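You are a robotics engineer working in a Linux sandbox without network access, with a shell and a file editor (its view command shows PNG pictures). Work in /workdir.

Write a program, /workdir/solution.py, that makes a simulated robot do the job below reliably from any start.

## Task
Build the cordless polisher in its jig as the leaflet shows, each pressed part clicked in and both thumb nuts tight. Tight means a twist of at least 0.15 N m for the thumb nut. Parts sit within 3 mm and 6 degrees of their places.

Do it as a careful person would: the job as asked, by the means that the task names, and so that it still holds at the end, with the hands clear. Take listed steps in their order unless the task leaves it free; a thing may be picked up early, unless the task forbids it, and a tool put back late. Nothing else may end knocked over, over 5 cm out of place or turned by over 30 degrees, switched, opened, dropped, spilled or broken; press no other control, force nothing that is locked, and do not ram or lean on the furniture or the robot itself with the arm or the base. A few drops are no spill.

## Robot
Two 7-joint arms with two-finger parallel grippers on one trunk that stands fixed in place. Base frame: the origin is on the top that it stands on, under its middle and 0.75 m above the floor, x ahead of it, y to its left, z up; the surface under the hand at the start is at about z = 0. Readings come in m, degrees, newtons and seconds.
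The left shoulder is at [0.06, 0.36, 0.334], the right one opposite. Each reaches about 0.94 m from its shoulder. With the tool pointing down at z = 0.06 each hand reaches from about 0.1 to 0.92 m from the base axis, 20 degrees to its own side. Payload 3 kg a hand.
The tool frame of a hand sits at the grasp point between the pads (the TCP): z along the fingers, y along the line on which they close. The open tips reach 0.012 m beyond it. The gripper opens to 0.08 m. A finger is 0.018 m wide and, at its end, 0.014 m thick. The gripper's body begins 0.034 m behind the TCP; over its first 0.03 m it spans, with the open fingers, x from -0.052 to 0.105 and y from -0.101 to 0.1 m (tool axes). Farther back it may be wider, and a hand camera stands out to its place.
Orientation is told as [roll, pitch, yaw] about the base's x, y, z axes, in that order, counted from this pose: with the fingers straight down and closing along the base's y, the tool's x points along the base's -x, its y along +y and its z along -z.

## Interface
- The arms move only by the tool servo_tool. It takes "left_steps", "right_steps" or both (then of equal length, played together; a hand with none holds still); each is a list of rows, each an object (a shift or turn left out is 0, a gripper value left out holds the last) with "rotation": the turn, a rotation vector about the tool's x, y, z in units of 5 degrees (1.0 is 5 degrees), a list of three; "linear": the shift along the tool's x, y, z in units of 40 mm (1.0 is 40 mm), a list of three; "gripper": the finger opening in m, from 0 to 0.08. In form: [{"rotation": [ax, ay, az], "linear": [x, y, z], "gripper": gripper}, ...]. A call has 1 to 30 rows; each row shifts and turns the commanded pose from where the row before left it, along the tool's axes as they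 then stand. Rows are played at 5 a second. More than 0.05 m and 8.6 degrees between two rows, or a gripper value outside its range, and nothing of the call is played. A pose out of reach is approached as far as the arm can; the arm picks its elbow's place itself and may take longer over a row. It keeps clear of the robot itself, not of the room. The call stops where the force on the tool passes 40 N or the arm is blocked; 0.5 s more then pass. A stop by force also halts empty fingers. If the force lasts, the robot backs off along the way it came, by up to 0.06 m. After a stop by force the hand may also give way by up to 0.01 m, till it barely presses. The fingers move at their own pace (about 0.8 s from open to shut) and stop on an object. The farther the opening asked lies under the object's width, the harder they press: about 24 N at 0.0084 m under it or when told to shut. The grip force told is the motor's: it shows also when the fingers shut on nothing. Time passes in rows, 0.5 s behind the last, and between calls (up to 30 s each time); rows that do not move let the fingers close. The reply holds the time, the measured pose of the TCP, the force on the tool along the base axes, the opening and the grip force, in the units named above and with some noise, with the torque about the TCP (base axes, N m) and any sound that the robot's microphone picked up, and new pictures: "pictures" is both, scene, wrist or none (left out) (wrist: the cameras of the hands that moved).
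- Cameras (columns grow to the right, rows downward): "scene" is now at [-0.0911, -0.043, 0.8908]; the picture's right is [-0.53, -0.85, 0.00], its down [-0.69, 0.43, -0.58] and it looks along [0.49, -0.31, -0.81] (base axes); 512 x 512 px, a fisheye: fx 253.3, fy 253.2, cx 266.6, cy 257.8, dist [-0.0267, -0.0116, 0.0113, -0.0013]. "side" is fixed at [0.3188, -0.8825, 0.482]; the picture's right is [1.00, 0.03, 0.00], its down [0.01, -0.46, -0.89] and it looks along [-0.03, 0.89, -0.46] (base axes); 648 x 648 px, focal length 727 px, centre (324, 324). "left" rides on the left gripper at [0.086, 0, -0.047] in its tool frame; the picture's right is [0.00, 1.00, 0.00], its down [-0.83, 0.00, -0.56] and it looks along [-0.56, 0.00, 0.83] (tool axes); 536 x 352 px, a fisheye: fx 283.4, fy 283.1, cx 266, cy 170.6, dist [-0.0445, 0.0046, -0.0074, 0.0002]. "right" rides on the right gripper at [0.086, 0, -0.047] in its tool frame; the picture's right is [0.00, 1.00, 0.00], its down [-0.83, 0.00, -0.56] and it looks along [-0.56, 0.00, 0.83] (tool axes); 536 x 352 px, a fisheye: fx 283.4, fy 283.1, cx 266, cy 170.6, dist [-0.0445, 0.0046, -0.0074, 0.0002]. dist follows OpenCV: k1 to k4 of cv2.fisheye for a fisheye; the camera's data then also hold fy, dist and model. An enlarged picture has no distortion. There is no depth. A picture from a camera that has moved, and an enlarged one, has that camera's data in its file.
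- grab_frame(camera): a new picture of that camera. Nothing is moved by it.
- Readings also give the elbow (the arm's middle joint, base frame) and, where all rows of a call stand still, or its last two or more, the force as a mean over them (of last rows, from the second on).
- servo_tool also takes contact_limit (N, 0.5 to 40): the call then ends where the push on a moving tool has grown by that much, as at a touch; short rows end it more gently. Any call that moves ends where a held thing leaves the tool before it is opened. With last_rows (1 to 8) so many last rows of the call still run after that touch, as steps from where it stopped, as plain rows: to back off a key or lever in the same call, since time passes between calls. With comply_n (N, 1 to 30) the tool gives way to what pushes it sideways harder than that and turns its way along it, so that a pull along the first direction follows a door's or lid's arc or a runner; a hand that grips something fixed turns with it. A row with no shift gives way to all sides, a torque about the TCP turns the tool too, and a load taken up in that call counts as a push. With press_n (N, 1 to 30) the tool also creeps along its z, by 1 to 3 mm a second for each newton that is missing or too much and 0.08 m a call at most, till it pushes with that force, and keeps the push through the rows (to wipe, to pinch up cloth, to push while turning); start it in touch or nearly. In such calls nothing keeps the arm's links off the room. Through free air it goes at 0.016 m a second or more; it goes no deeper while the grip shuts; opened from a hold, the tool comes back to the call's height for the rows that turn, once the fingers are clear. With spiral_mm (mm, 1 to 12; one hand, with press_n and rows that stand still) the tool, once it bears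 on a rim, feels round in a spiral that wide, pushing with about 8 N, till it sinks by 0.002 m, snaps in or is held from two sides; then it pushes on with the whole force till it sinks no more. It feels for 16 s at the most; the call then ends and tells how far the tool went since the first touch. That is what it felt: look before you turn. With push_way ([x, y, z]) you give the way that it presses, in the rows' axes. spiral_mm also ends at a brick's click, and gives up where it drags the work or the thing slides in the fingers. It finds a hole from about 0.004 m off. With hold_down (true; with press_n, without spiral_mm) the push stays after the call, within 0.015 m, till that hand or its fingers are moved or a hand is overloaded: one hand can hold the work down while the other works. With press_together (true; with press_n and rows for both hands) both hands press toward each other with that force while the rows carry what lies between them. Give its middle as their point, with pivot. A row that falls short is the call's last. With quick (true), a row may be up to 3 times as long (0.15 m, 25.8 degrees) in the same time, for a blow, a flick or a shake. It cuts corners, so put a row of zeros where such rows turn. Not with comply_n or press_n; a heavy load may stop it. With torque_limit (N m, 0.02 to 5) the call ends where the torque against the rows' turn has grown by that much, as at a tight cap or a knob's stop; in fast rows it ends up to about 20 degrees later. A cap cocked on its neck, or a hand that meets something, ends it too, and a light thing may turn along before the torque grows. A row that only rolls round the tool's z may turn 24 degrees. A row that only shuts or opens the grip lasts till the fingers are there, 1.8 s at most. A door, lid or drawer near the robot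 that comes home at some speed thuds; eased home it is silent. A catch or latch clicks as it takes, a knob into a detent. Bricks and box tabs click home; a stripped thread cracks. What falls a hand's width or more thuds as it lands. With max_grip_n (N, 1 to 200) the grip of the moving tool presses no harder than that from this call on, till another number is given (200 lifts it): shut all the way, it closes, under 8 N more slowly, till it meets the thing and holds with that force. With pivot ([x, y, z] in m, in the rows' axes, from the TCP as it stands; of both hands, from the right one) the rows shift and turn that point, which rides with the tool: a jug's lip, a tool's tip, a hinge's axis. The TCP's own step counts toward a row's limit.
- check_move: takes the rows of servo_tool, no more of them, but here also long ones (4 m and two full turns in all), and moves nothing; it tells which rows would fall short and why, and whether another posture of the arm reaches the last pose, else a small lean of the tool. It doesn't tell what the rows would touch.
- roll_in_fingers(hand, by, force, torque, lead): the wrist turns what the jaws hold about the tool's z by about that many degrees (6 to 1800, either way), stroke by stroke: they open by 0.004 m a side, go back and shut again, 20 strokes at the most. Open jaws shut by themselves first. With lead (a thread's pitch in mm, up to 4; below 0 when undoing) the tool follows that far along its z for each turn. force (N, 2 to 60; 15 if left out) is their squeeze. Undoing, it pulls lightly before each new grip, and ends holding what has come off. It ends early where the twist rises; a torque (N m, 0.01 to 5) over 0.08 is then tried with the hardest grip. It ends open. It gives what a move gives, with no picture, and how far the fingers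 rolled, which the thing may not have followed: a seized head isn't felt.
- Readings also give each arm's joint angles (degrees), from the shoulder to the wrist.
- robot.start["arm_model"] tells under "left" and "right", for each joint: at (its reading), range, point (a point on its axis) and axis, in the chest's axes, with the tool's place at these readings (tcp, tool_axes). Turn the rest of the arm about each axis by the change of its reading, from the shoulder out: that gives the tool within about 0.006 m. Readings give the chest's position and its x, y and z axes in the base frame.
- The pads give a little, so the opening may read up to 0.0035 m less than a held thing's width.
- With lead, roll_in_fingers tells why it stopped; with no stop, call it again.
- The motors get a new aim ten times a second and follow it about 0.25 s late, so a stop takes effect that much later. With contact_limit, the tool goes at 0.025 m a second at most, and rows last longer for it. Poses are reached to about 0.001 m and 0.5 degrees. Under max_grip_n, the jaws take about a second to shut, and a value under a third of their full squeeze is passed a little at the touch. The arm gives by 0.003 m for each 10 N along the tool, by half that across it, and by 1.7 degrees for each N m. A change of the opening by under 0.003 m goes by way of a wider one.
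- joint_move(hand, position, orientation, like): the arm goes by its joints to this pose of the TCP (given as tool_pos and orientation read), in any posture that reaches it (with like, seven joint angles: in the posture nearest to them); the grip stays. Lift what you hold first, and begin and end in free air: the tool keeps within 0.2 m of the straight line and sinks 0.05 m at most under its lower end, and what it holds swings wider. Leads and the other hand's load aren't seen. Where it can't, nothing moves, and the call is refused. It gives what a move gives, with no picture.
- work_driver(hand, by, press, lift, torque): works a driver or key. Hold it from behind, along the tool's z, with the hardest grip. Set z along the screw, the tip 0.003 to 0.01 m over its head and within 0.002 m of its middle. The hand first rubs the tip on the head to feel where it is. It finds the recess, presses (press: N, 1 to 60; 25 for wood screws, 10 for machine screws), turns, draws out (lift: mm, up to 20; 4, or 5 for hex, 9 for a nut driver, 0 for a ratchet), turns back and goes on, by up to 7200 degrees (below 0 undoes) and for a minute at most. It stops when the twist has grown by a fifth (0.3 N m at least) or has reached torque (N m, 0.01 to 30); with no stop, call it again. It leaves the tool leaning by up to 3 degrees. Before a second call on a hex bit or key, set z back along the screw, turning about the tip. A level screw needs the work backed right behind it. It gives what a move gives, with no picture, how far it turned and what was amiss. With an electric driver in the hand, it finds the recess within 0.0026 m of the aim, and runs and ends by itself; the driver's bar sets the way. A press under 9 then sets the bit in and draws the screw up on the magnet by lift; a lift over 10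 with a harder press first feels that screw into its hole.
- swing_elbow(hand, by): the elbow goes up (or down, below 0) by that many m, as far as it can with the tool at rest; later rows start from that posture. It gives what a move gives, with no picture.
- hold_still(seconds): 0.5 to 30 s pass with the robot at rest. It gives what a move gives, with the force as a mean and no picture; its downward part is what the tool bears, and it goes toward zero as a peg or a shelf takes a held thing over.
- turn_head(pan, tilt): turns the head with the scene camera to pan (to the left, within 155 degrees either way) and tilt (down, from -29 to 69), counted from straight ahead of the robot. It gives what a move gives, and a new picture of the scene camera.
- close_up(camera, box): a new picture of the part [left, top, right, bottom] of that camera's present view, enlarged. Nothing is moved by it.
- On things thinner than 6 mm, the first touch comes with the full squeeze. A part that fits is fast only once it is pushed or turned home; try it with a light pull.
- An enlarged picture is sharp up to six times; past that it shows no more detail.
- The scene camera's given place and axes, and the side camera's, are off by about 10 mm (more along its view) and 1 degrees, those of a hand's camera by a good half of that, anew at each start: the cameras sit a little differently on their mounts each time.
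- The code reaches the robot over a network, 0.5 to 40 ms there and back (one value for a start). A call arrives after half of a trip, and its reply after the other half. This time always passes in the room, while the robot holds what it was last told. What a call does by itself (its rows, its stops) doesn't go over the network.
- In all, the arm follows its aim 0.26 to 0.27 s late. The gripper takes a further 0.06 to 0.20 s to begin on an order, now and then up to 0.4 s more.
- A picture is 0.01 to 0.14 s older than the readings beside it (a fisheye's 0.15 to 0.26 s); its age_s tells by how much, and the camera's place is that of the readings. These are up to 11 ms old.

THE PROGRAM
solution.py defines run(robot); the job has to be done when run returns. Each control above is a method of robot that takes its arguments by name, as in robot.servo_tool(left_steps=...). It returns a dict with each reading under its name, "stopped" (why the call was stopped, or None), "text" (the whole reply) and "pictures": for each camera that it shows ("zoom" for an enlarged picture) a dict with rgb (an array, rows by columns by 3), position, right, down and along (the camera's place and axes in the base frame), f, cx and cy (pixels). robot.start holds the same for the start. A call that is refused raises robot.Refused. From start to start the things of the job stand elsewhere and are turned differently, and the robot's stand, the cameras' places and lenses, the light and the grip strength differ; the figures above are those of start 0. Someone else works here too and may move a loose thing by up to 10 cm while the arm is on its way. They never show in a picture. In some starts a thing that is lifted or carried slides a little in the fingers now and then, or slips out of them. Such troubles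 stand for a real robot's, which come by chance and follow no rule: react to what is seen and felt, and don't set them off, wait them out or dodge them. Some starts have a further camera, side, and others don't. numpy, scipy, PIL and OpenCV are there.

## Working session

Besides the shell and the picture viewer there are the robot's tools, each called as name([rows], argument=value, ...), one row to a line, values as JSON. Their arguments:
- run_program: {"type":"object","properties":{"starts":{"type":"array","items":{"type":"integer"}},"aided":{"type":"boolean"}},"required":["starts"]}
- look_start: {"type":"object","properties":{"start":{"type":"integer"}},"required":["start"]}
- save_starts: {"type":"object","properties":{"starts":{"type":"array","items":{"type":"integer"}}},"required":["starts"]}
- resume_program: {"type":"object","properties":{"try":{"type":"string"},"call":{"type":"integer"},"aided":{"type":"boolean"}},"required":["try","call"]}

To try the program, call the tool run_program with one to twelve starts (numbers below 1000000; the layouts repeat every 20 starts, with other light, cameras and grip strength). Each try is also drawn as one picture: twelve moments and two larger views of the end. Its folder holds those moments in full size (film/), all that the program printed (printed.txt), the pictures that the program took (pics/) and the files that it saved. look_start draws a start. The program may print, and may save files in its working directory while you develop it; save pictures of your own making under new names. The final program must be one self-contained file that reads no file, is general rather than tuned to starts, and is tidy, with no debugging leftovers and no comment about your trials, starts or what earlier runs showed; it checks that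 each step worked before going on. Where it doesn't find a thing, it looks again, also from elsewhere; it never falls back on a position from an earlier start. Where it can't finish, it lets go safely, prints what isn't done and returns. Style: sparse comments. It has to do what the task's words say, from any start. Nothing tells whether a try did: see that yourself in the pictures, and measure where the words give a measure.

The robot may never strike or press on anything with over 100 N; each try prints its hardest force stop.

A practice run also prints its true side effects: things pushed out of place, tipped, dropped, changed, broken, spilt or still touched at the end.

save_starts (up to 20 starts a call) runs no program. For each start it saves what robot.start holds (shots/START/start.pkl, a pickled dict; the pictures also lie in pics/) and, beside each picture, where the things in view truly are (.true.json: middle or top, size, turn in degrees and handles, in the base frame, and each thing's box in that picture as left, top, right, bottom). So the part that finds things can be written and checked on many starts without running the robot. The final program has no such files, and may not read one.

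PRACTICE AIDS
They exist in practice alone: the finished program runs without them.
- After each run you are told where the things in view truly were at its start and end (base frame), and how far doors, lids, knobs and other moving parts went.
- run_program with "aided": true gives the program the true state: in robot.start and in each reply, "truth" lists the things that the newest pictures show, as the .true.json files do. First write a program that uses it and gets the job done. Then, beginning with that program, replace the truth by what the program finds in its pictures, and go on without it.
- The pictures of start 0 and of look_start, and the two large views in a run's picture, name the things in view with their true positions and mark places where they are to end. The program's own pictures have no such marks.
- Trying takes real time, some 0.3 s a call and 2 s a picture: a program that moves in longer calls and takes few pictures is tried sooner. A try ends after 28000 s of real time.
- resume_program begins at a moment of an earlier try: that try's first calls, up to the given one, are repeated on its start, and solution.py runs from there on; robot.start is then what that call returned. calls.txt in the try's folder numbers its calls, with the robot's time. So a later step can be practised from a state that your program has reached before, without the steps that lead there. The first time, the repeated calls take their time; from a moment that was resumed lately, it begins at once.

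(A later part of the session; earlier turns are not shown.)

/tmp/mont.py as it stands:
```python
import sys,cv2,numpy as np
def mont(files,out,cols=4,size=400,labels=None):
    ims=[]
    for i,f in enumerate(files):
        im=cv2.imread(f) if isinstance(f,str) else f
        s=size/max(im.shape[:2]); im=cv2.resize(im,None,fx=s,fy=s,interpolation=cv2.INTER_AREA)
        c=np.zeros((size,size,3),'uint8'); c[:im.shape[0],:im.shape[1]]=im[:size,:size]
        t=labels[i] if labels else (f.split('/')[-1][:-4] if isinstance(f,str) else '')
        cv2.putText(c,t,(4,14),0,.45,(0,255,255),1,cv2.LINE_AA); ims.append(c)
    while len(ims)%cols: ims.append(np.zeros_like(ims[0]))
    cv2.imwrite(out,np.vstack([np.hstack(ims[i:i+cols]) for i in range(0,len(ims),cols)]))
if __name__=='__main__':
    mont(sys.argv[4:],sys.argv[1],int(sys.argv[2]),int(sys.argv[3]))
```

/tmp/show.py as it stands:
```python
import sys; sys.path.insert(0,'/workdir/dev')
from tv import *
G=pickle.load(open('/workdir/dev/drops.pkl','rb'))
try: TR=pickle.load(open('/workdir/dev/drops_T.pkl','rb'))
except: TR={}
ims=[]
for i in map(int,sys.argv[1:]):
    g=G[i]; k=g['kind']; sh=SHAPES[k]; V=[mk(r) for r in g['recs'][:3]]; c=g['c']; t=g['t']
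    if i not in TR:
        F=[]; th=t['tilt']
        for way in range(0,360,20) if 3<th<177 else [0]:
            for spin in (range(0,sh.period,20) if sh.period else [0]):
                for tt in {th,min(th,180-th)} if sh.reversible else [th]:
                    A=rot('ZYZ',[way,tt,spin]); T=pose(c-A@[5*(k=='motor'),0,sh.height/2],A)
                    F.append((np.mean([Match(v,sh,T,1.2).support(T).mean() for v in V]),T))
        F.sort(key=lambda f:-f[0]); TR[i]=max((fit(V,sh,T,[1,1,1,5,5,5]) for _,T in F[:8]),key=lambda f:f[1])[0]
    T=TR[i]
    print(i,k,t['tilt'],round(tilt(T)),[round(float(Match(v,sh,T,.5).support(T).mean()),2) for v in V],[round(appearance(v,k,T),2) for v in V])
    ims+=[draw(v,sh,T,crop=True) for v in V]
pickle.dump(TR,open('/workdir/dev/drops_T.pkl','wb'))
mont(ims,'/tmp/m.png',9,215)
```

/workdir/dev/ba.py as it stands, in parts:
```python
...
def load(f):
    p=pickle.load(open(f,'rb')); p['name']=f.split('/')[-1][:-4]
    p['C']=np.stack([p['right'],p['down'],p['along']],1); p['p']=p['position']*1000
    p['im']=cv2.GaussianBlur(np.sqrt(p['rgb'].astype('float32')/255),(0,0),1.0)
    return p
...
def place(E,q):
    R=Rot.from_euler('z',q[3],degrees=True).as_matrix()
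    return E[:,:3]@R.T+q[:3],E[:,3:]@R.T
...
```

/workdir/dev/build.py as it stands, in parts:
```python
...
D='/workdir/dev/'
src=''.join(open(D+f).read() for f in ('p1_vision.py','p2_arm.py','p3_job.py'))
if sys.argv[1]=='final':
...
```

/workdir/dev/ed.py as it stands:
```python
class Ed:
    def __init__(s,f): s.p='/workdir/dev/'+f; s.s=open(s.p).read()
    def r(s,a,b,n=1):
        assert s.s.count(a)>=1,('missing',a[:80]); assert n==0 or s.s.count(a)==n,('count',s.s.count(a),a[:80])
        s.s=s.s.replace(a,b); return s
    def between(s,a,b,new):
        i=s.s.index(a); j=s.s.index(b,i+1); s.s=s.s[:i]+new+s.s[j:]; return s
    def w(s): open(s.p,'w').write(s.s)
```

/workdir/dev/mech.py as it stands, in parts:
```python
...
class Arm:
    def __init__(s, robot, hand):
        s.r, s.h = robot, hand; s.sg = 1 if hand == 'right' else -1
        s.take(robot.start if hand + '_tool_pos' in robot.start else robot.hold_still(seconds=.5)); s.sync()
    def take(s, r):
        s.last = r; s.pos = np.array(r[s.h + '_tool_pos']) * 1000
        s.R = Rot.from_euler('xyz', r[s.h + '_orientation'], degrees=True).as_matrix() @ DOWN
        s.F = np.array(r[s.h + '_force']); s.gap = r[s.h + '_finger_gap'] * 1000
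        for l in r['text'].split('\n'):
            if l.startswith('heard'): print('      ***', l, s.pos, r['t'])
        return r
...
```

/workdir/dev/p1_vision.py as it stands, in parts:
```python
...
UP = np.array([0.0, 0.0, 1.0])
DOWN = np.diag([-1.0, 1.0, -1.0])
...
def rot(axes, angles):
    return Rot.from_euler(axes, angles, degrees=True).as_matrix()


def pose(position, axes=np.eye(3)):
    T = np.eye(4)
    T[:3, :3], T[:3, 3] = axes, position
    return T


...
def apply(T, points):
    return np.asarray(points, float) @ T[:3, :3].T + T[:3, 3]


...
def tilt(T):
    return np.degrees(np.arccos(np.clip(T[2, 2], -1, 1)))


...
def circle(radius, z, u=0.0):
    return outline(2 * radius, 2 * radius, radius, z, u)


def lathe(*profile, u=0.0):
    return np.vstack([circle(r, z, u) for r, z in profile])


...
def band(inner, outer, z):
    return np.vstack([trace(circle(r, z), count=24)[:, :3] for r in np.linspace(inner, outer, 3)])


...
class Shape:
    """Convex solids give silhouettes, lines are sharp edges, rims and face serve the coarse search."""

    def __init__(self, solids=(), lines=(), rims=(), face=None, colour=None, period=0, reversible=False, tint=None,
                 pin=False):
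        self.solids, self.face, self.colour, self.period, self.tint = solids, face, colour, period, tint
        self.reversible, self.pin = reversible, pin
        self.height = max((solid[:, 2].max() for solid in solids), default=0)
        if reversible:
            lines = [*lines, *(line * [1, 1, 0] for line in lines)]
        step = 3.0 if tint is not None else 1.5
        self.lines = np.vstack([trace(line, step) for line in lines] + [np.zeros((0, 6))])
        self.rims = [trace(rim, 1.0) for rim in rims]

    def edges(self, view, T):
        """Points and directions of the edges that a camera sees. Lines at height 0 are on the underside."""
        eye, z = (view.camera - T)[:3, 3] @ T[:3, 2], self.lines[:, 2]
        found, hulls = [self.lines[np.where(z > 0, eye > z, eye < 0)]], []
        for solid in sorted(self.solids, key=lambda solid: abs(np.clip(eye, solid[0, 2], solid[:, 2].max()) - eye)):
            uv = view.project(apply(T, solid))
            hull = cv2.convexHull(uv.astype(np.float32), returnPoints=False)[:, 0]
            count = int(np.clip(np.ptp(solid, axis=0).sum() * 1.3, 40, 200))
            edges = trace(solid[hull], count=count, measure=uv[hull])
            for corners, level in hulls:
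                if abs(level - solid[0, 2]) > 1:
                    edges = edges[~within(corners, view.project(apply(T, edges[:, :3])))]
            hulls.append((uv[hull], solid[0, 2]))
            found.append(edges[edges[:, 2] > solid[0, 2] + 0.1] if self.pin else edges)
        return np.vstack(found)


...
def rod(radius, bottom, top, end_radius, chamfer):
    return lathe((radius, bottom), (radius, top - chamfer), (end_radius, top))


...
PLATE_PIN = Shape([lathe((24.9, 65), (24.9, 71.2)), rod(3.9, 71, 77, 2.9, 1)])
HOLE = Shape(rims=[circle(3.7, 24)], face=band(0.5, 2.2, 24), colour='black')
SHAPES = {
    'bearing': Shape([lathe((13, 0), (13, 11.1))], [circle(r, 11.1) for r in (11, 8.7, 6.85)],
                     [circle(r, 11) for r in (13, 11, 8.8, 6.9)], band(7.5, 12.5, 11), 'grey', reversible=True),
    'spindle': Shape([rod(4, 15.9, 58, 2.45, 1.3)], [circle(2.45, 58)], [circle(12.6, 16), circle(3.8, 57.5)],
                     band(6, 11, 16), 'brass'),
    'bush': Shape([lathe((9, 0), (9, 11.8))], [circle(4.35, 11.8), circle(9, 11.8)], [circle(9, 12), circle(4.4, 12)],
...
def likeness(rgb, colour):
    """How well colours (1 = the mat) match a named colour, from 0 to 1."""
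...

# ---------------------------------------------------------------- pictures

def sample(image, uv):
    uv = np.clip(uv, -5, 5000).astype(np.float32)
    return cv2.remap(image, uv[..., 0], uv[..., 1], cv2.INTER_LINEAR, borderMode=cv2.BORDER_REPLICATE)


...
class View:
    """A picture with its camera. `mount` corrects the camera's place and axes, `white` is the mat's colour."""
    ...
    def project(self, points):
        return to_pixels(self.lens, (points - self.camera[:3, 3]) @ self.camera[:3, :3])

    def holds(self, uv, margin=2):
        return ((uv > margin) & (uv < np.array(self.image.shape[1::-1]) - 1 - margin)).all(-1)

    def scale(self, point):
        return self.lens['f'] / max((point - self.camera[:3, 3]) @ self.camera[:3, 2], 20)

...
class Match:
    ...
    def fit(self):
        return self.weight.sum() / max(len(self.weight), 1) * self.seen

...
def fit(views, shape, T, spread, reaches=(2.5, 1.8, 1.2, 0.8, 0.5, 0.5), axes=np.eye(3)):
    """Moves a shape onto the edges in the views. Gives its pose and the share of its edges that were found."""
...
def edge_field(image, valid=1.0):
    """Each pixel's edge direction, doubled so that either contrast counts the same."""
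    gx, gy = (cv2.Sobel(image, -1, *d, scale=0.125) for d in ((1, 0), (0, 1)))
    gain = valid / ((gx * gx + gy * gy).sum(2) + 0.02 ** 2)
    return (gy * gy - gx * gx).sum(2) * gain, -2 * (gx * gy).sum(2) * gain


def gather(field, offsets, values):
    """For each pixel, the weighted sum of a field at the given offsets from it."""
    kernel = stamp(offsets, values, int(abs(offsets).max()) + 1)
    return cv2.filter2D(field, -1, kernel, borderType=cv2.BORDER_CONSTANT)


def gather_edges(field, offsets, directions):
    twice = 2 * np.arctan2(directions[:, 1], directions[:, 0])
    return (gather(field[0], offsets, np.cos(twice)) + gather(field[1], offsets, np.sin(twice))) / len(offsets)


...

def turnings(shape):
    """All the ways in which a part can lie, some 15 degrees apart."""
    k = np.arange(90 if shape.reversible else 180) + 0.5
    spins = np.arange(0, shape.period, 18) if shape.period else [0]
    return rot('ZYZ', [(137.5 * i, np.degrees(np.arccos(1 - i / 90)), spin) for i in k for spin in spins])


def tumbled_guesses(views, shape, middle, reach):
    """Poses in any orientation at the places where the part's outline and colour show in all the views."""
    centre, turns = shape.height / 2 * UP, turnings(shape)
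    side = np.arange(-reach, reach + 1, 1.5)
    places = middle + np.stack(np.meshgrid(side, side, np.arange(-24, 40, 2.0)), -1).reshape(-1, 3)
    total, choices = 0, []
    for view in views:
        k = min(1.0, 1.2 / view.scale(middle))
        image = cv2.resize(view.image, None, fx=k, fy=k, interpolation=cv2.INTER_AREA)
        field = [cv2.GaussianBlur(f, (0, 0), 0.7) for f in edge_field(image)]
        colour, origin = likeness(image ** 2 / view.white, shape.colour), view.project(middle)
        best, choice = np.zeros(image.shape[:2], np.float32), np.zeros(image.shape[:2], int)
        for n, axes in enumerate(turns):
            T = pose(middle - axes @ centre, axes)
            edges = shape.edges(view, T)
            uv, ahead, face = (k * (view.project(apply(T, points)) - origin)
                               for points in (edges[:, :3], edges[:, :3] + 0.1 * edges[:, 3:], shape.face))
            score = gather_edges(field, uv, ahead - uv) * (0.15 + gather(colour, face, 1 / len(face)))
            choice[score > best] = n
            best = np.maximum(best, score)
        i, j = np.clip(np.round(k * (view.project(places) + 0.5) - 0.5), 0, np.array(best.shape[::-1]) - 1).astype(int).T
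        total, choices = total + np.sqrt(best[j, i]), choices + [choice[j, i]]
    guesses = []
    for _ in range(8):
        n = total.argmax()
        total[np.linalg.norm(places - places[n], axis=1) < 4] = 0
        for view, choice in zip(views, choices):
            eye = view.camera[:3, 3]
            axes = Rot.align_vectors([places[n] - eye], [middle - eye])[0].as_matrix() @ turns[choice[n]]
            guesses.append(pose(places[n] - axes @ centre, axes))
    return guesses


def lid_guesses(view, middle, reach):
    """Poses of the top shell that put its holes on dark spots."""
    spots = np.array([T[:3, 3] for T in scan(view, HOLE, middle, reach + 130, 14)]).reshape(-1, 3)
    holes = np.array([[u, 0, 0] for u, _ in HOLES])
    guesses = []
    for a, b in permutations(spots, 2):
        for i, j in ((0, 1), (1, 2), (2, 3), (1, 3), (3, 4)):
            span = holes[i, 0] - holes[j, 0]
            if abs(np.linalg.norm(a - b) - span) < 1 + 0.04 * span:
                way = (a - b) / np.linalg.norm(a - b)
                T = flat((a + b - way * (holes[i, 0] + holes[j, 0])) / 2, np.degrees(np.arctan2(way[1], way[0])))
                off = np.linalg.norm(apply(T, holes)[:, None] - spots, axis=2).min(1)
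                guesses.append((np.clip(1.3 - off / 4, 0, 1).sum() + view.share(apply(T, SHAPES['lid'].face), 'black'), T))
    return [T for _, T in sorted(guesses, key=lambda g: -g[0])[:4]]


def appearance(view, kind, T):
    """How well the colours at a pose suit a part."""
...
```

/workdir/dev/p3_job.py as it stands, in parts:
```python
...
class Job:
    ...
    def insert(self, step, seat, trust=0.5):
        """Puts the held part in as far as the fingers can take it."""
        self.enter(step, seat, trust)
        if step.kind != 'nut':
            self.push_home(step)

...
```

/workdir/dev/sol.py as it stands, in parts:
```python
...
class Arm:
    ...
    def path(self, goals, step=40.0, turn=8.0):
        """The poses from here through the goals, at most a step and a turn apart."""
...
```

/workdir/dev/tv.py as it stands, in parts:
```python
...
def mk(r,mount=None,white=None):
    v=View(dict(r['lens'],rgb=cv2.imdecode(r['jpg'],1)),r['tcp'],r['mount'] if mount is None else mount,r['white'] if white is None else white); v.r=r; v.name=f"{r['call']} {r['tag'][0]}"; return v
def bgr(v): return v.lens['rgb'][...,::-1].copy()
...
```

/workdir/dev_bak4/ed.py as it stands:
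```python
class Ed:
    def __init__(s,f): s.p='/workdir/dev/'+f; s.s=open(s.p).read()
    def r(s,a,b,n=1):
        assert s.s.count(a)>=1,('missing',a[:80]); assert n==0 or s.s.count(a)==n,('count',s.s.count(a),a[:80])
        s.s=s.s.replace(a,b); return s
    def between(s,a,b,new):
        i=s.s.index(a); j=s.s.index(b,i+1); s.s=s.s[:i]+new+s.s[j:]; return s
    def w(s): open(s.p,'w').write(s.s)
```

View /tmp/m.png

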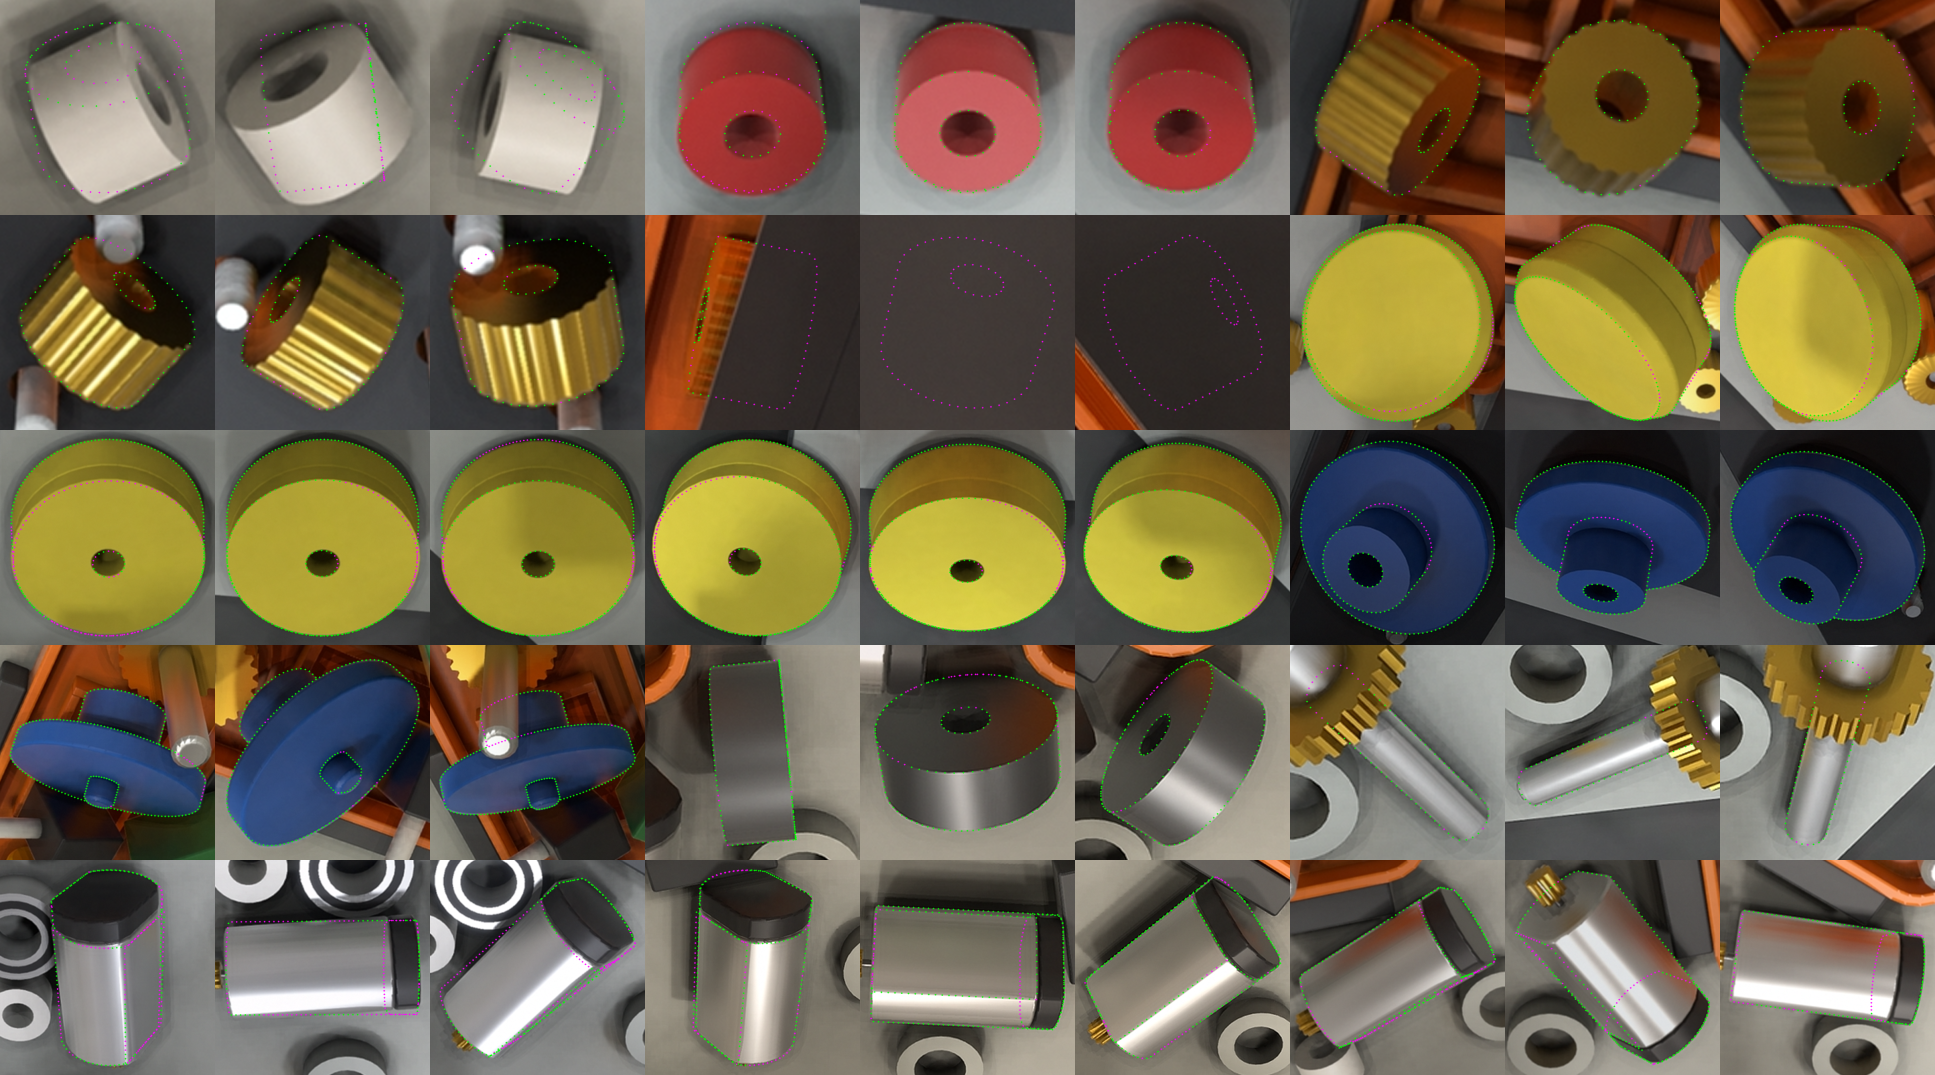

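```bash
cd /workdir/dev; python - <<'E'
from ed import Ed
e=Ed('p1_vision.py')
e.between("def turnings(shape):","def lid_guesses",'''def turnings(shape):
    """All the ways in which a part can lie, some 15 to 20 degrees apart."""
    count = 110 if shape.period else 180
    spins = np.arange(0, shape.period, 20) if shape.period else [0]
    return rot('ZYZ', [(137.5 * i, np.degrees(np.arccos(1 - 2 * i / count)), spin)
                       for i in np.arange(count // (1 + shape.reversible)) + 0.5 for spin in spins])


def outline_scores(view, shape, middle, reach):
    """For each of a part's turnings, how well it suits each pixel round `middle`; and the pixel of any place."""
    centre, origin = shape.height / 2 * UP, view.project(middle)
    size = np.linalg.norm(np.vstack(shape.solids) - centre, axis=1).max()
    density = np.clip(15 / size, 0.6, 1.3)
    k, half = density / view.scale(middle), int((reach + size) * density * 1.15)
    image = cv2.GaussianBlur(view.image, (0, 0), 0.4 / k)
    uv = origin + np.stack(np.meshgrid(*[np.arange(-half, half + 1)] * 2), -1) / k
    image, valid = sample(image, uv), view.holds(uv).astype(np.float32)
    field = [cv2.GaussianBlur(f, (0, 0), 0.6) for f in edge_field(image, valid)]
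    colour, scores = likeness(image ** 2 / view.white, shape.colour), []

    def offsets(points):
        return k * (view.project(points) - origin)
    for axes in turnings(shape):
        T = pose(middle - axes @ centre, axes)
        edges = shape.edges(view, T)
        at, ahead, face = (offsets(apply(T, p)) for p in (edges[:, :3], edges[:, :3] + 0.1 * edges[:, 3:], shape.face))
        score = gather_edges(field, at, ahead - at) * (0.15 + gather(colour, face, 1 / len(face)))
        scores.append(np.sqrt(np.maximum(score, 0)).astype(np.float16).ravel())
    return np.array(scores), lambda places: np.clip(np.round(offsets(places)) + half, 0, 2 * half).astype(int) @ [1, 2 * half + 1]


def lattice(middle, reach, step):
    sides = [np.arange(-r, r + 0.1, step) for r in reach]
    return middle + np.stack(np.meshgrid(*sides), -1).reshape(-1, 3)


def tumbled_guesses(views, shape, middle, reach):
    """Poses in any orientation at the places where the part's outline and colour show in all the views."""
    places, guesses = lattice(middle, (reach, reach, 36), 2), []
    total = sum(scores.max(0)[pixel(places)].astype(float) for scores, pixel in
                (outline_scores(view, shape, middle, reach + 15) for view in views))
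    for _ in range(SPOTS):
        spot = places[total.argmax()]
        total[np.linalg.norm(places - spot, axis=1) < 9] = 0
        about = lattice(spot, (6, 6, 6), 1.5)
        joint = sum(scores[:, pixel(about)].astype(np.float32) for scores, pixel in
                    (outline_scores(view, shape, spot, 10) for view in views))
        best = np.argsort(-joint.max(1))[:TOP]
        guesses += [pose(about[joint[n].argmax()] - axes[:, 2] * shape.height / 2, axes)
                    for n, axes in zip(best, turnings(shape)[best])]
    return guesses


SPOTS, TOP = 3, 8


''').w()
E
cat > /tmp/t_new.py <<'E'
import sys; sys.path.insert(0,'/workdir/dev')
from tv import *
cv2.setNumThreads(1)
G=pickle.load(open('/workdir/dev/drops.pkl','rb'))
ids=[int(a) for a in sys.argv[2:]] or range(len(G)); nv=int(sys.argv[1]); out={}
for i in ids:
    g=G[i]; k=g['kind']; sh=SHAPES[k]
    if k=='lid' or g['t']['tilt']<31 and k!='pad': continue
    V=[mk(r) for r in g['recs'][:nv]]; c=g['c']; t0=time.time()
    rng=np.random.default_rng(i); mid=np.r_[c[:2]+rng.uniform(-28,28,2),36]
    S=tumbled_guesses(V,sh,mid,55); t1=time.time(); F=[]
    for T in S:
        T,s=fit(V,sh,T,[5,5,5,15,15,15],(3,2.2,1.6,1.2,.8,.5,.5)); F.append((s*min(appearance(v,k,T) for v in V),T))
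    o=sorted(range(len(F)),key=lambda n:-F[n][0]); out[i]=F[o[0]]
    print(i,k,g['t']['tilt'],[(n,round(F[n][0],2),round(float(np.linalg.norm(apply(F[n][1],[5*(k=='motor'),0,sh.height/2])-c))),round(tilt(F[n][1]))) for n in o[:4]],'%.1f %.1fs'%(t1-t0,time.time()-t1),flush=True)
E
python /tmp/t_new.py 3 4 7 10 22 24 25 30 31 32 33 38 43 44 53 58 64 65 66 > /tmp/a.txt & python /tmp/t_new.py 3 19 55 56 60 61 > /tmp/b.txt; wait; cat /tmp/a.txt /tmp/b.txt
```

```text
4 bush 90 [(0, 0.91, 1, 89), (1, 0.9, 1, 89), (7, 0.49, 2, 24), (6, 0.45, 1, 30)] 16.7 4.2s
7 button 180 [(7, 0.84, 1, 179), (13, 0.84, 1, 179), (1, 0.84, 1, 179), (8, 0.84, 1, 179)] 30.6 3.9s
10 button 119 [(0, 0.76, 1, 119), (17, 0.75, 1, 120), (6, 0.75, 1, 120), (21, 0.73, 1, 118)] 31.6 3.7s
22 nut 126 [(19, 0.57, 3, 40), (21, 0.56, 3, 39), (23, 0.53, 5, 65), (10, 0.51, 4, 61)] 16.3 4.2s
24 nut 90 [(13, 0.88, 0, 88), (19, 0.88, 0, 88), (17, 0.86, 0, 88), (1, 0.86, 0, 88)] 16.4 3.7s
25 nut 90 [(0, 0.9, 1, 89), (17, 0.73, 1, 94), (5, 0.73, 1, 90), (1, 0.59, 1, 11)] 14.8 3.6s
30 pad 42 [(8, 0.89, 1, 42), (18, 0.88, 1, 42), (3, 0.88, 1, 42), (0, 0.88, 1, 42)] 17.1 5.7s
31 pad 180 [(0, 0.73, 1, 178), (2, 0.73, 1, 178), (8, 0.73, 1, 179), (20, 0.73, 1, 178)] 15.5 5.7s
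32 pad 16 [(14, 0.86, 1, 16), (0, 0.86, 1, 16), (8, 0.86, 1, 16), (16, 0.85, 1, 16)] 15.2 5.5s
33 pad 169 [(19, 0.82, 0, 170), (7, 0.82, 0, 170), (9, 0.82, 0, 170), (4, 0.82, 0, 170)] 15.1 5.1s
38 pad 26 [(13, 0.86, 1, 26), (3, 0.86, 1, 26), (10, 0.86, 1, 26), (0, 0.86, 1, 26)] 16.6 6.6s
43 plate 155 [(19, 0.9, 1, 155), (0, 0.9, 1, 155), (8, 0.89, 1, 155), (10, 0.89, 1, 155)] 21.3 6.1s
44 plate 41 [(17, 0.91, 1, 41), (8, 0.91, 1, 41), (0, 0.91, 1, 41), (16, 0.61, 10, 139)] 20.5 5.7s
53 ring 90 [(3, 0.5, 43, 58), (16, 0.44, 43, 55), (13, 0.4, 46, 49), (8, 0.39, 44, 54)] 8.1 4.2s
58 spindle 103 [(11, 0.56, 3, 102), (16, 0.55, 4, 105), (9, 0.53, 6, 98), (12, 0.51, 5, 114)] 14.4 3.6s
64 wheel 86 [(18, 0.93, 1, 86), (3, 0.93, 1, 86), (9, 0.93, 1, 86), (8, 0.93, 1, 86)] 26.3 2.8s
65 wheel 86 [(17, 0.91, 1, 86), (1, 0.89, 1, 86), (20, 0.89, 1, 86), (14, 0.87, 1, 86)] 25.8 3.8s
66 wheel 86 [(7, 0.51, 3, 44), (5, 0.45, 1, 21), (3, 0.45, 1, 22), (10, 0.44, 3, 27)] 26.0 3.3s
19 motor 53 [(1, 0.66, 1, 50), (0, 0.66, 1, 50), (8, 0.66, 1, 50), (9, 0.66, 1, 50)] 91.4 5.9s
55 speed 72 [(21, 0.58, 1, 72), (16, 0.57, 1, 72), (9, 0.56, 3, 72), (23, 0.52, 7, 90)] 98.2 4.9s
56 speed 90 [(8, 0.81, 1, 90), (0, 0.81, 1, 90), (3, 0.8, 1, 90), (9, 0.79, 1, 90)] 96.6 4.6s
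60 switch 90 [(16, 0.95, 1, 90), (17, 0.95, 1, 90), (20, 0.95, 1, 90), (22, 0.95, 1, 90)] 81.1 4.0s
61 switch 90 [(5, 0.9, 1, 89), (10, 0.89, 1, 89), (8, 0.89, 1, 89), (14, 0.69, 1, 89)] 77.2 3.8s
```

```bash
cd /workdir/dev; cat > /tmp/pr.py <<'E'
import sys; sys.path.insert(0,'/workdir/dev')
from tv import *
import cProfile,pstats
G=pickle.load(open('/workdir/dev/drops.pkl','rb'))
for i in (64,60):
    g=G[i]; v=mk(g['recs'][0]); sh=SHAPES[g['kind']]
    for reach in (70,10):
        p=cProfile.Profile(); p.enable(); outline_scores(v,sh,g['c'],reach); p.disable()
        st=pstats.Stats(p); print(i,reach,'total %.2f'%st.total_tt, [(k[2][-22:],round(x[3],2)) for k,x in sorted(st.stats.items(),key=lambda kv:-kv[1][3])[1:11]])
E
python /tmp/pr.py; lscpu | grep -E "Model name|Thread|MHz"
```

```text
64 70 total 5.49 [('gather', 4.79), ('<filter2D>', 4.7), ('gather_edges', 3.31), ("umpy.ndarray' objects>", 0.28), ('edges', 0.18), ('trace', 0.07), ('stamp', 0.07), ('project', 0.06), ('<genexpr>', 0.06), ('to_pixels', 0.05)]
64 10 total 0.93 [('gather', 0.61), ('<filter2D>', 0.53), ('gather_edges', 0.44), ('edges', 0.19), ('trace', 0.08), ('project', 0.06), ('<genexpr>', 0.06), ('stamp', 0.06), ('to_pixels', 0.05), ('offsets', 0.05)]
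60 70 total 9.79 [('gather', 6.26), ('<filter2D>', 5.75), ('gather_edges', 4.54), ('edges', 2.13), ('trace', 0.78), ("umpy.ndarray' objects>", 0.64), ('project', 0.51), ('to_pixels', 0.42), ('stamp', 0.37), ('<genexpr>', 0.31)]
60 10 total 6.32 [('gather', 3.06), ('<filter2D>', 2.53), ('edges', 2.49), ('gather_edges', 2.35), ('trace', 0.93), ('project', 0.59), ('to_pixels', 0.49), ('stamp', 0.4), ('roll', 0.36), ('<genexpr>', 0.35)]bash: lscpu: command not found
```

```bash
cd /workdir/dev; python - <<'E'
from ed import Ed
e=Ed('p1_vision.py')
e.between("def outline_scores(","def lid_guesses",'''def outline_scores(view, shape, middle, places):
    """How well each of a part's turnings, as it would look at `middle`, suits the picture round each of the places."""
    centre, origin = shape.height / 2 * UP, view.project(middle)
    size = np.linalg.norm(np.vstack(shape.solids) - centre, axis=1).max()
    density = np.clip(15 / size, 0.6, 1.2)

    def offsets(points):
        return (view.project(points) - origin) * density / view.scale(middle)
    half = int(abs(offsets(places)).max() + 1.5 * size * density)
    uv = origin + np.stack(np.meshgrid(*[np.arange(-half, half + 1)] * 2), -1) * view.scale(middle) / density
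    image = sample(cv2.GaussianBlur(view.image, (0, 0), 0.4 * view.scale(middle) / density), uv)
    cos, sin = (cv2.GaussianBlur(f, (0, 0), 0.6).ravel() for f in edge_field(image, view.holds(uv)))
    suit = np.concatenate([cos * np.cos(a) + sin * np.sin(a) for a in np.arange(16) * np.pi / 8]).astype(np.float32)
    colour, stride = likeness(image ** 2 / view.white, shape.colour).ravel(), [1, 2 * half + 1]
    pixels, order = np.unique((np.rint(offsets(places)).astype(int) + half) @ stride, return_inverse=True)
    scores = []
    for axes in turnings(shape):
        T = pose(middle - axes @ centre, axes)
        edges, face = (points[::len(points) // count + 1] for points, count in ((shape.edges(view, T), 90), (shape.face, 20)))
        at, ahead, face = (offsets(apply(T, p)) for p in (edges[:, :3], edges[:, :3] + 0.1 * edges[:, 3:], face))
        bins = np.rint(np.arctan2(*(ahead - at).T[::-1]) * 16 / np.pi).astype(int) % 16
        score = suit[(bins * len(cos) + np.rint(at).astype(int) @ stride)[:, None] + pixels].mean(0)
        score *= 0.15 + colour[(np.rint(face).astype(int) @ stride)[:, None] + pixels].mean(0)
        scores.append(np.sqrt(np.maximum(score, 0)).astype(np.float16))
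    return np.array(scores), order


def lattice(middle, reach, step):
    sides = [np.arange(-r, r + 0.1, step) for r in reach]
    return middle + np.stack(np.meshgrid(*sides), -1).reshape(-1, 3)


def tumbled_guesses(views, shape, middle, reach):
    """Place by place, the likeliest first: poses in any orientation whose outline and colour show in all the views."""
    places = lattice(middle, (reach, reach, 34), 2)
    total = sum(scores.max(0)[order].astype(float) for scores, order in
                (outline_scores(view, shape, middle, places) for view in views))
    for _ in range(6):
        spot = places[total.argmax()]
        total[np.linalg.norm(places - spot, axis=1) < 10] = 0
        about = lattice(spot, (6, 6, 6), 1.5)
        joint = sum(scores[:, order].astype(np.float32) for scores, order in
                    (outline_scores(view, shape, spot, about) for view in views))
        best = np.argsort(-joint.max(1))[:10]
        yield [pose(about[joint[n].argmax()] - axes[:, 2] * shape.height / 2, axes)
               for n, axes in zip(best, turnings(shape)[best])]


''')
e.r("""reversible=False, tint=None,
                 pin=False):""","""reversible=False, tint=None,
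                 pin=False, gear=None):""")
e.r("self.reversible, self.pin = reversible, pin","self.reversible, self.pin, self.gear = reversible, pin, gear")
e.r("""            found.append(edges[edges[:, 2] > solid[0, 2] + 0.1] if self.pin else edges)
""","""            if solid is not self.gear:
                found.append(edges[edges[:, 2] > solid[0, 2] + 0.1] if self.pin else edges)
""")
e.r("""    'spindle': Shape([rod(4, 15.9, 58, 2.45, 1.3)], [circle(2.45, 58)], [circle(12.6, 16), circle(3.8, 57.5)],
                     band(6, 11, 16), 'brass'),""","""    'spindle': Shape([rod(4, 15.9, 58, 2.45, 1.3), GEAR, lathe((5.5, 0), (6.5, 1), (6.5, 11))], [circle(2.45, 58)],
                     [circle(12.6, 16), circle(3.8, 57.5)], band(6, 11, 16), 'brass', gear=GEAR),""")
e.r("HOLE = Shape(","GEAR = lathe((13.4, 11), (13.4, 15.9))\nHOLE = Shape(")
e.w()
E
cat > /tmp/t_new.py <<'E'
import sys; sys.path.insert(0,'/workdir/dev')
from tv import *
cv2.setNumThreads(1)
G=pickle.load(open('/workdir/dev/drops.pkl','rb'))
ids=[int(a) for a in sys.argv[2:]] or range(len(G)); nv=int(sys.argv[1]); out={}
for i in ids:
    g=G[i]; k=g['kind']; sh=SHAPES[k]
    if k=='lid' or g['t']['tilt']<31 and k!='pad': continue
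    V=[mk(r) for r in g['recs'][:nv]]; c=g['c']; t0=time.time()
    rng=np.random.default_rng(i); mid=np.r_[c[:2]+rng.uniform(-28,28,2),38]
    F=[]
    for S in tumbled_guesses(V,sh,mid,55):
        for T in S:
            T,s=fit(V,sh,T,[5,5,5,15,15,15],(3,2.2,1.6,1.2,.8,.5,.5)); F.append((s*min(appearance(v,k,T) for v in V),T))
        if max(f[0] for f in F)>.75: break
    o=sorted(range(len(F)),key=lambda n:-F[n][0]); out[i]=F[o[0]]
    print(i,k,g['t']['tilt'],len(F),[(n,round(F[n][0],2),round(float(np.linalg.norm(apply(F[n][1],[5*(k=='motor'),0,sh.height/2])-c))),round(tilt(F[n][1]))) for n in o[:4]],'%.1fs'%(time.time()-t0),flush=True)
E
python /tmp/t_new.py 3 4 6 7 22 24 25 30 43 53 58 64 66 56 60 17; python /tmp/show.py 58
```

```text
4 bush 90 20 [(11, 0.91, 1, 89), (10, 0.9, 1, 89), (16, 0.47, 3, 32), (12, 0.45, 2, 13)] 5.4s
6 bush 90 60 [(36, 0.64, 1, 87), (31, 0.55, 1, 20), (37, 0.54, 1, 22), (35, 0.5, 2, 22)] 10.8s
7 button 180 10 [(8, 0.84, 1, 179), (3, 0.84, 1, 179), (0, 0.83, 1, 179), (1, 0.83, 1, 179)] 8.2s
22 nut 126 60 [(15, 0.59, 3, 38), (19, 0.59, 3, 38), (18, 0.57, 5, 37), (11, 0.52, 2, 44)] 14.1s
24 nut 90 10 [(1, 0.86, 0, 88), (0, 0.86, 0, 88), (2, 0.61, 1, 77), (6, 0.58, 2, 79)] 5.0s
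25 nut 90 10 [(0, 0.91, 1, 90), (3, 0.72, 1, 90), (9, 0.6, 1, 89), (5, 0.57, 2, 68)] 4.8s
30 pad 42 10 [(3, 0.88, 1, 42), (0, 0.88, 1, 42), (1, 0.64, 1, 40), (4, 0.52, 1, 138)] 4.8s
43 plate 155 10 [(4, 0.89, 1, 155), (0, 0.89, 1, 155), (1, 0.89, 1, 155), (5, 0.89, 1, 155)] 6.7s
53 ring 90 60 [(30, 0.48, 41, 58), (4, 0.46, 43, 60), (43, 0.43, 39, 60), (10, 0.39, 41, 67)] 12.0s
58 spindle 103 10 [(1, 0.77, 1, 107), (2, 0.57, 5, 93), (3, 0.49, 4, 98), (5, 0.45, 9, 88)] 6.8s
64 wheel 86 10 [(4, 0.93, 1, 86), (3, 0.92, 1, 86), (0, 0.92, 1, 86), (1, 0.92, 1, 86)] 7.0s
66 wheel 86 60 [(9, 0.56, 1, 87), (50, 0.56, 5, 101), (16, 0.55, 4, 32), (17, 0.54, 4, 69)] 15.8s
56 speed 90 20 [(11, 0.81, 1, 90), (18, 0.73, 1, 92), (10, 0.56, 6, 148), (12, 0.53, 7, 141)] 29.6s
60 switch 90 20 [(11, 0.95, 1, 90), (10, 0.95, 1, 90), (13, 0.95, 1, 90), (16, 0.94, 1, 90)] 32.2s
17 motor 122 60 [(35, 0.55, 0, 62), (50, 0.51, 1, 32), (30, 0.5, 1, 33), (53, 0.41, 0, 57)] 65.6s
58 spindle 103 103 [0.84, 0.79, 0.74] [1.0, 1.0, 1.0]
```

View /tmp/m.png

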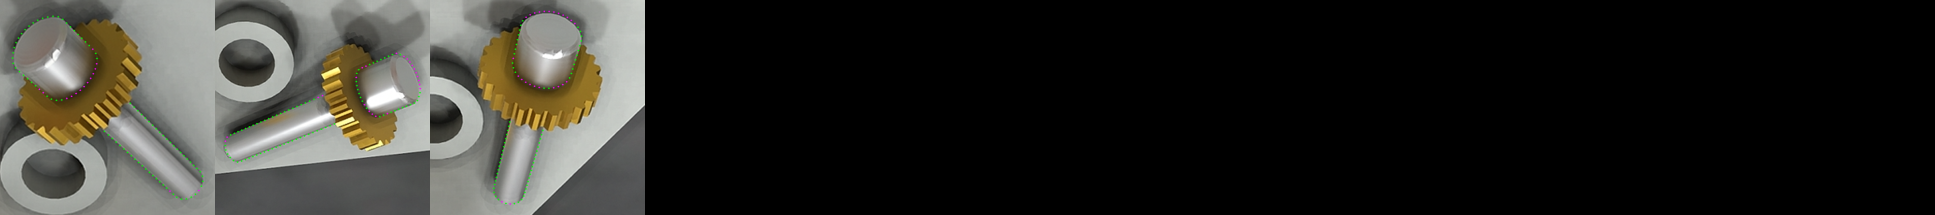

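```bash
cd /workdir/dev; cat > /tmp/d2.py <<'E'
import sys; sys.path.insert(0,'/workdir/dev')
from tv import *
G=pickle.load(open('/workdir/dev/drops.pkl','rb')); ims=[]
for i in (53,6,66,17):
    g=G[i]; k=g['kind']; sh=SHAPES[k]; V=[mk(r) for r in g['recs'][:3]]; c=g['c']
    rng=np.random.default_rng(i); mid=np.r_[c[:2]+rng.uniform(-28,28,2),38]
    places=lattice(mid,(55,55,34),2); S=[s.max(0)[o].astype(float) for s,o in (outline_scores(v,sh,mid,places) for v in V)]
    tot=sum(S); n=np.linalg.norm(places-c,axis=1)<3.5; j=np.flatnonzero(n)[tot[n].argmax()]
    print(i,k,'true',[round(s[j],2) for s in S],'best',[round(s[tot.argmax()],2) for s in S],places[tot.argmax()]-c,'n better',(tot>tot[j]).sum())
    for v in V:
        im=bgr(v); t=tot.copy()
        for _ in range(6):
            p=places[t.argmax()]; t[np.linalg.norm(places-p,axis=1)<10]=0; cv2.putText(im,str(_),tuple(v.project(p).astype(int)),0,.7,(255,0,255),2)
        ims.append(im)
mont(ims,'/tmp/m.png',6,300)
E
python /tmp/d2.py
```

```text
53 ring true [np.float64(0.59), np.float64(0.72), np.float64(0.72)] best [np.float64(0.7), np.float64(0.74), np.float64(0.76)] [27.62 21.26 25.  ] n better 351
6 bush true [np.float64(0.67), np.float64(0.72), np.float64(0.67)] best [np.float64(0.73), np.float64(0.79), np.float64(0.76)] [-38.86 -17.78   0.  ] n better 88
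66 wheel true [np.float64(0.8), np.float64(0.65), np.float64(0.51)] best [np.float64(0.8), np.float64(0.65), np.float64(0.51)] [-1.27 -0.2   0.  ] n better 0
17 motor true [np.float64(0.76), np.float64(0.67), np.float64(0.69)] best [np.float64(0.64), np.float64(0.8), np.float64(0.81)] [28.32 -9.99 -4.  ] n better 120
```

View /tmp/m.png

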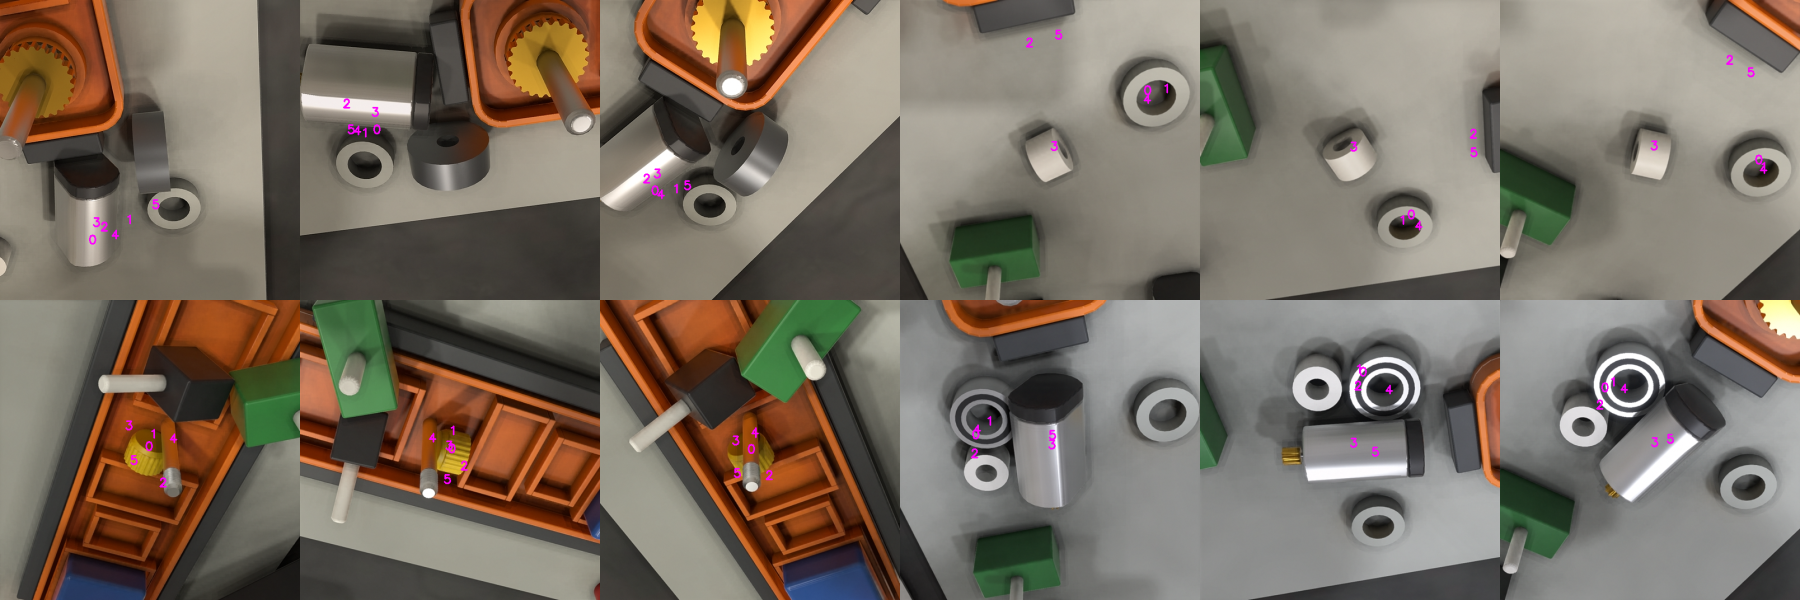

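```bash
cd /workdir/dev; cat > /tmp/d3.py <<'E'
import sys; sys.path.insert(0,'/workdir/dev')
from tv import *
import os
ims=[]
for s in range(20):
    f=f'/workdir/shots/{s}/start.pkl'
    if not os.path.exists(f): continue
    st=pickle.load(open(f,'rb'))
    if 'side' not in st['pictures']: continue
    v=View(st['pictures']['side'])
    for h in ('right','left'):
        T=pose(np.array(st[h+'_tool_pos'])*1000,rot('xyz',st[h+'_orientation'])@DOWN)
        if not v.holds(v.project(apply(T,[[0,0,15],[-60,0,-150],[110,0,-50]]))).all(): continue
        ray=T[:3,3]-v.camera[:3,3]; ray/=np.linalg.norm(ray); d=ray@T[:3,:3]
        print(s,h,d)
        if abs(d[1])<.88: continue
        x,z=np.meshgrid(np.arange(-130,130,.5),np.arange(-230,30,.5))
        im=sample(bgr(v),v.project(apply(T,np.stack([x,0*x,z],-1))))
        for g in range(-120,130,20): cv2.line(im,((g+130)*2,510),((g+130)*2,520),(0,0,255),1); cv2.putText(im,str(g),((g+130)*2-10,505),0,.3,(0,0,255))
        for g in range(-220,30,20): cv2.line(im,(0,(g+230)*2),(10,(g+230)*2),(0,0,255),1); cv2.putText(im,str(g),(12,(g+230)*2+3),0,.3,(0,0,255))
        cv2.rectangle(im,((130-52)*2,(230-64)*2),((130+105)*2,(230-34)*2),(0,255,0),1); cv2.circle(im,(260,460),3,(0,255,0),-1)
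        ims.append(im)
mont(ims[:3],'/tmp/m.png',3,520)
E
python /tmp/d3.py
```

```text
0 right [-0.27  0.93  0.25]
7 right [-0.44 -0.9   0.07]
11 right [-0.14  0.91  0.39]
14 right [-0.3  -0.93  0.19]
16 right [-0.39 -0.92  0.1 ]
19 left [-0.13  0.96  0.24]
```

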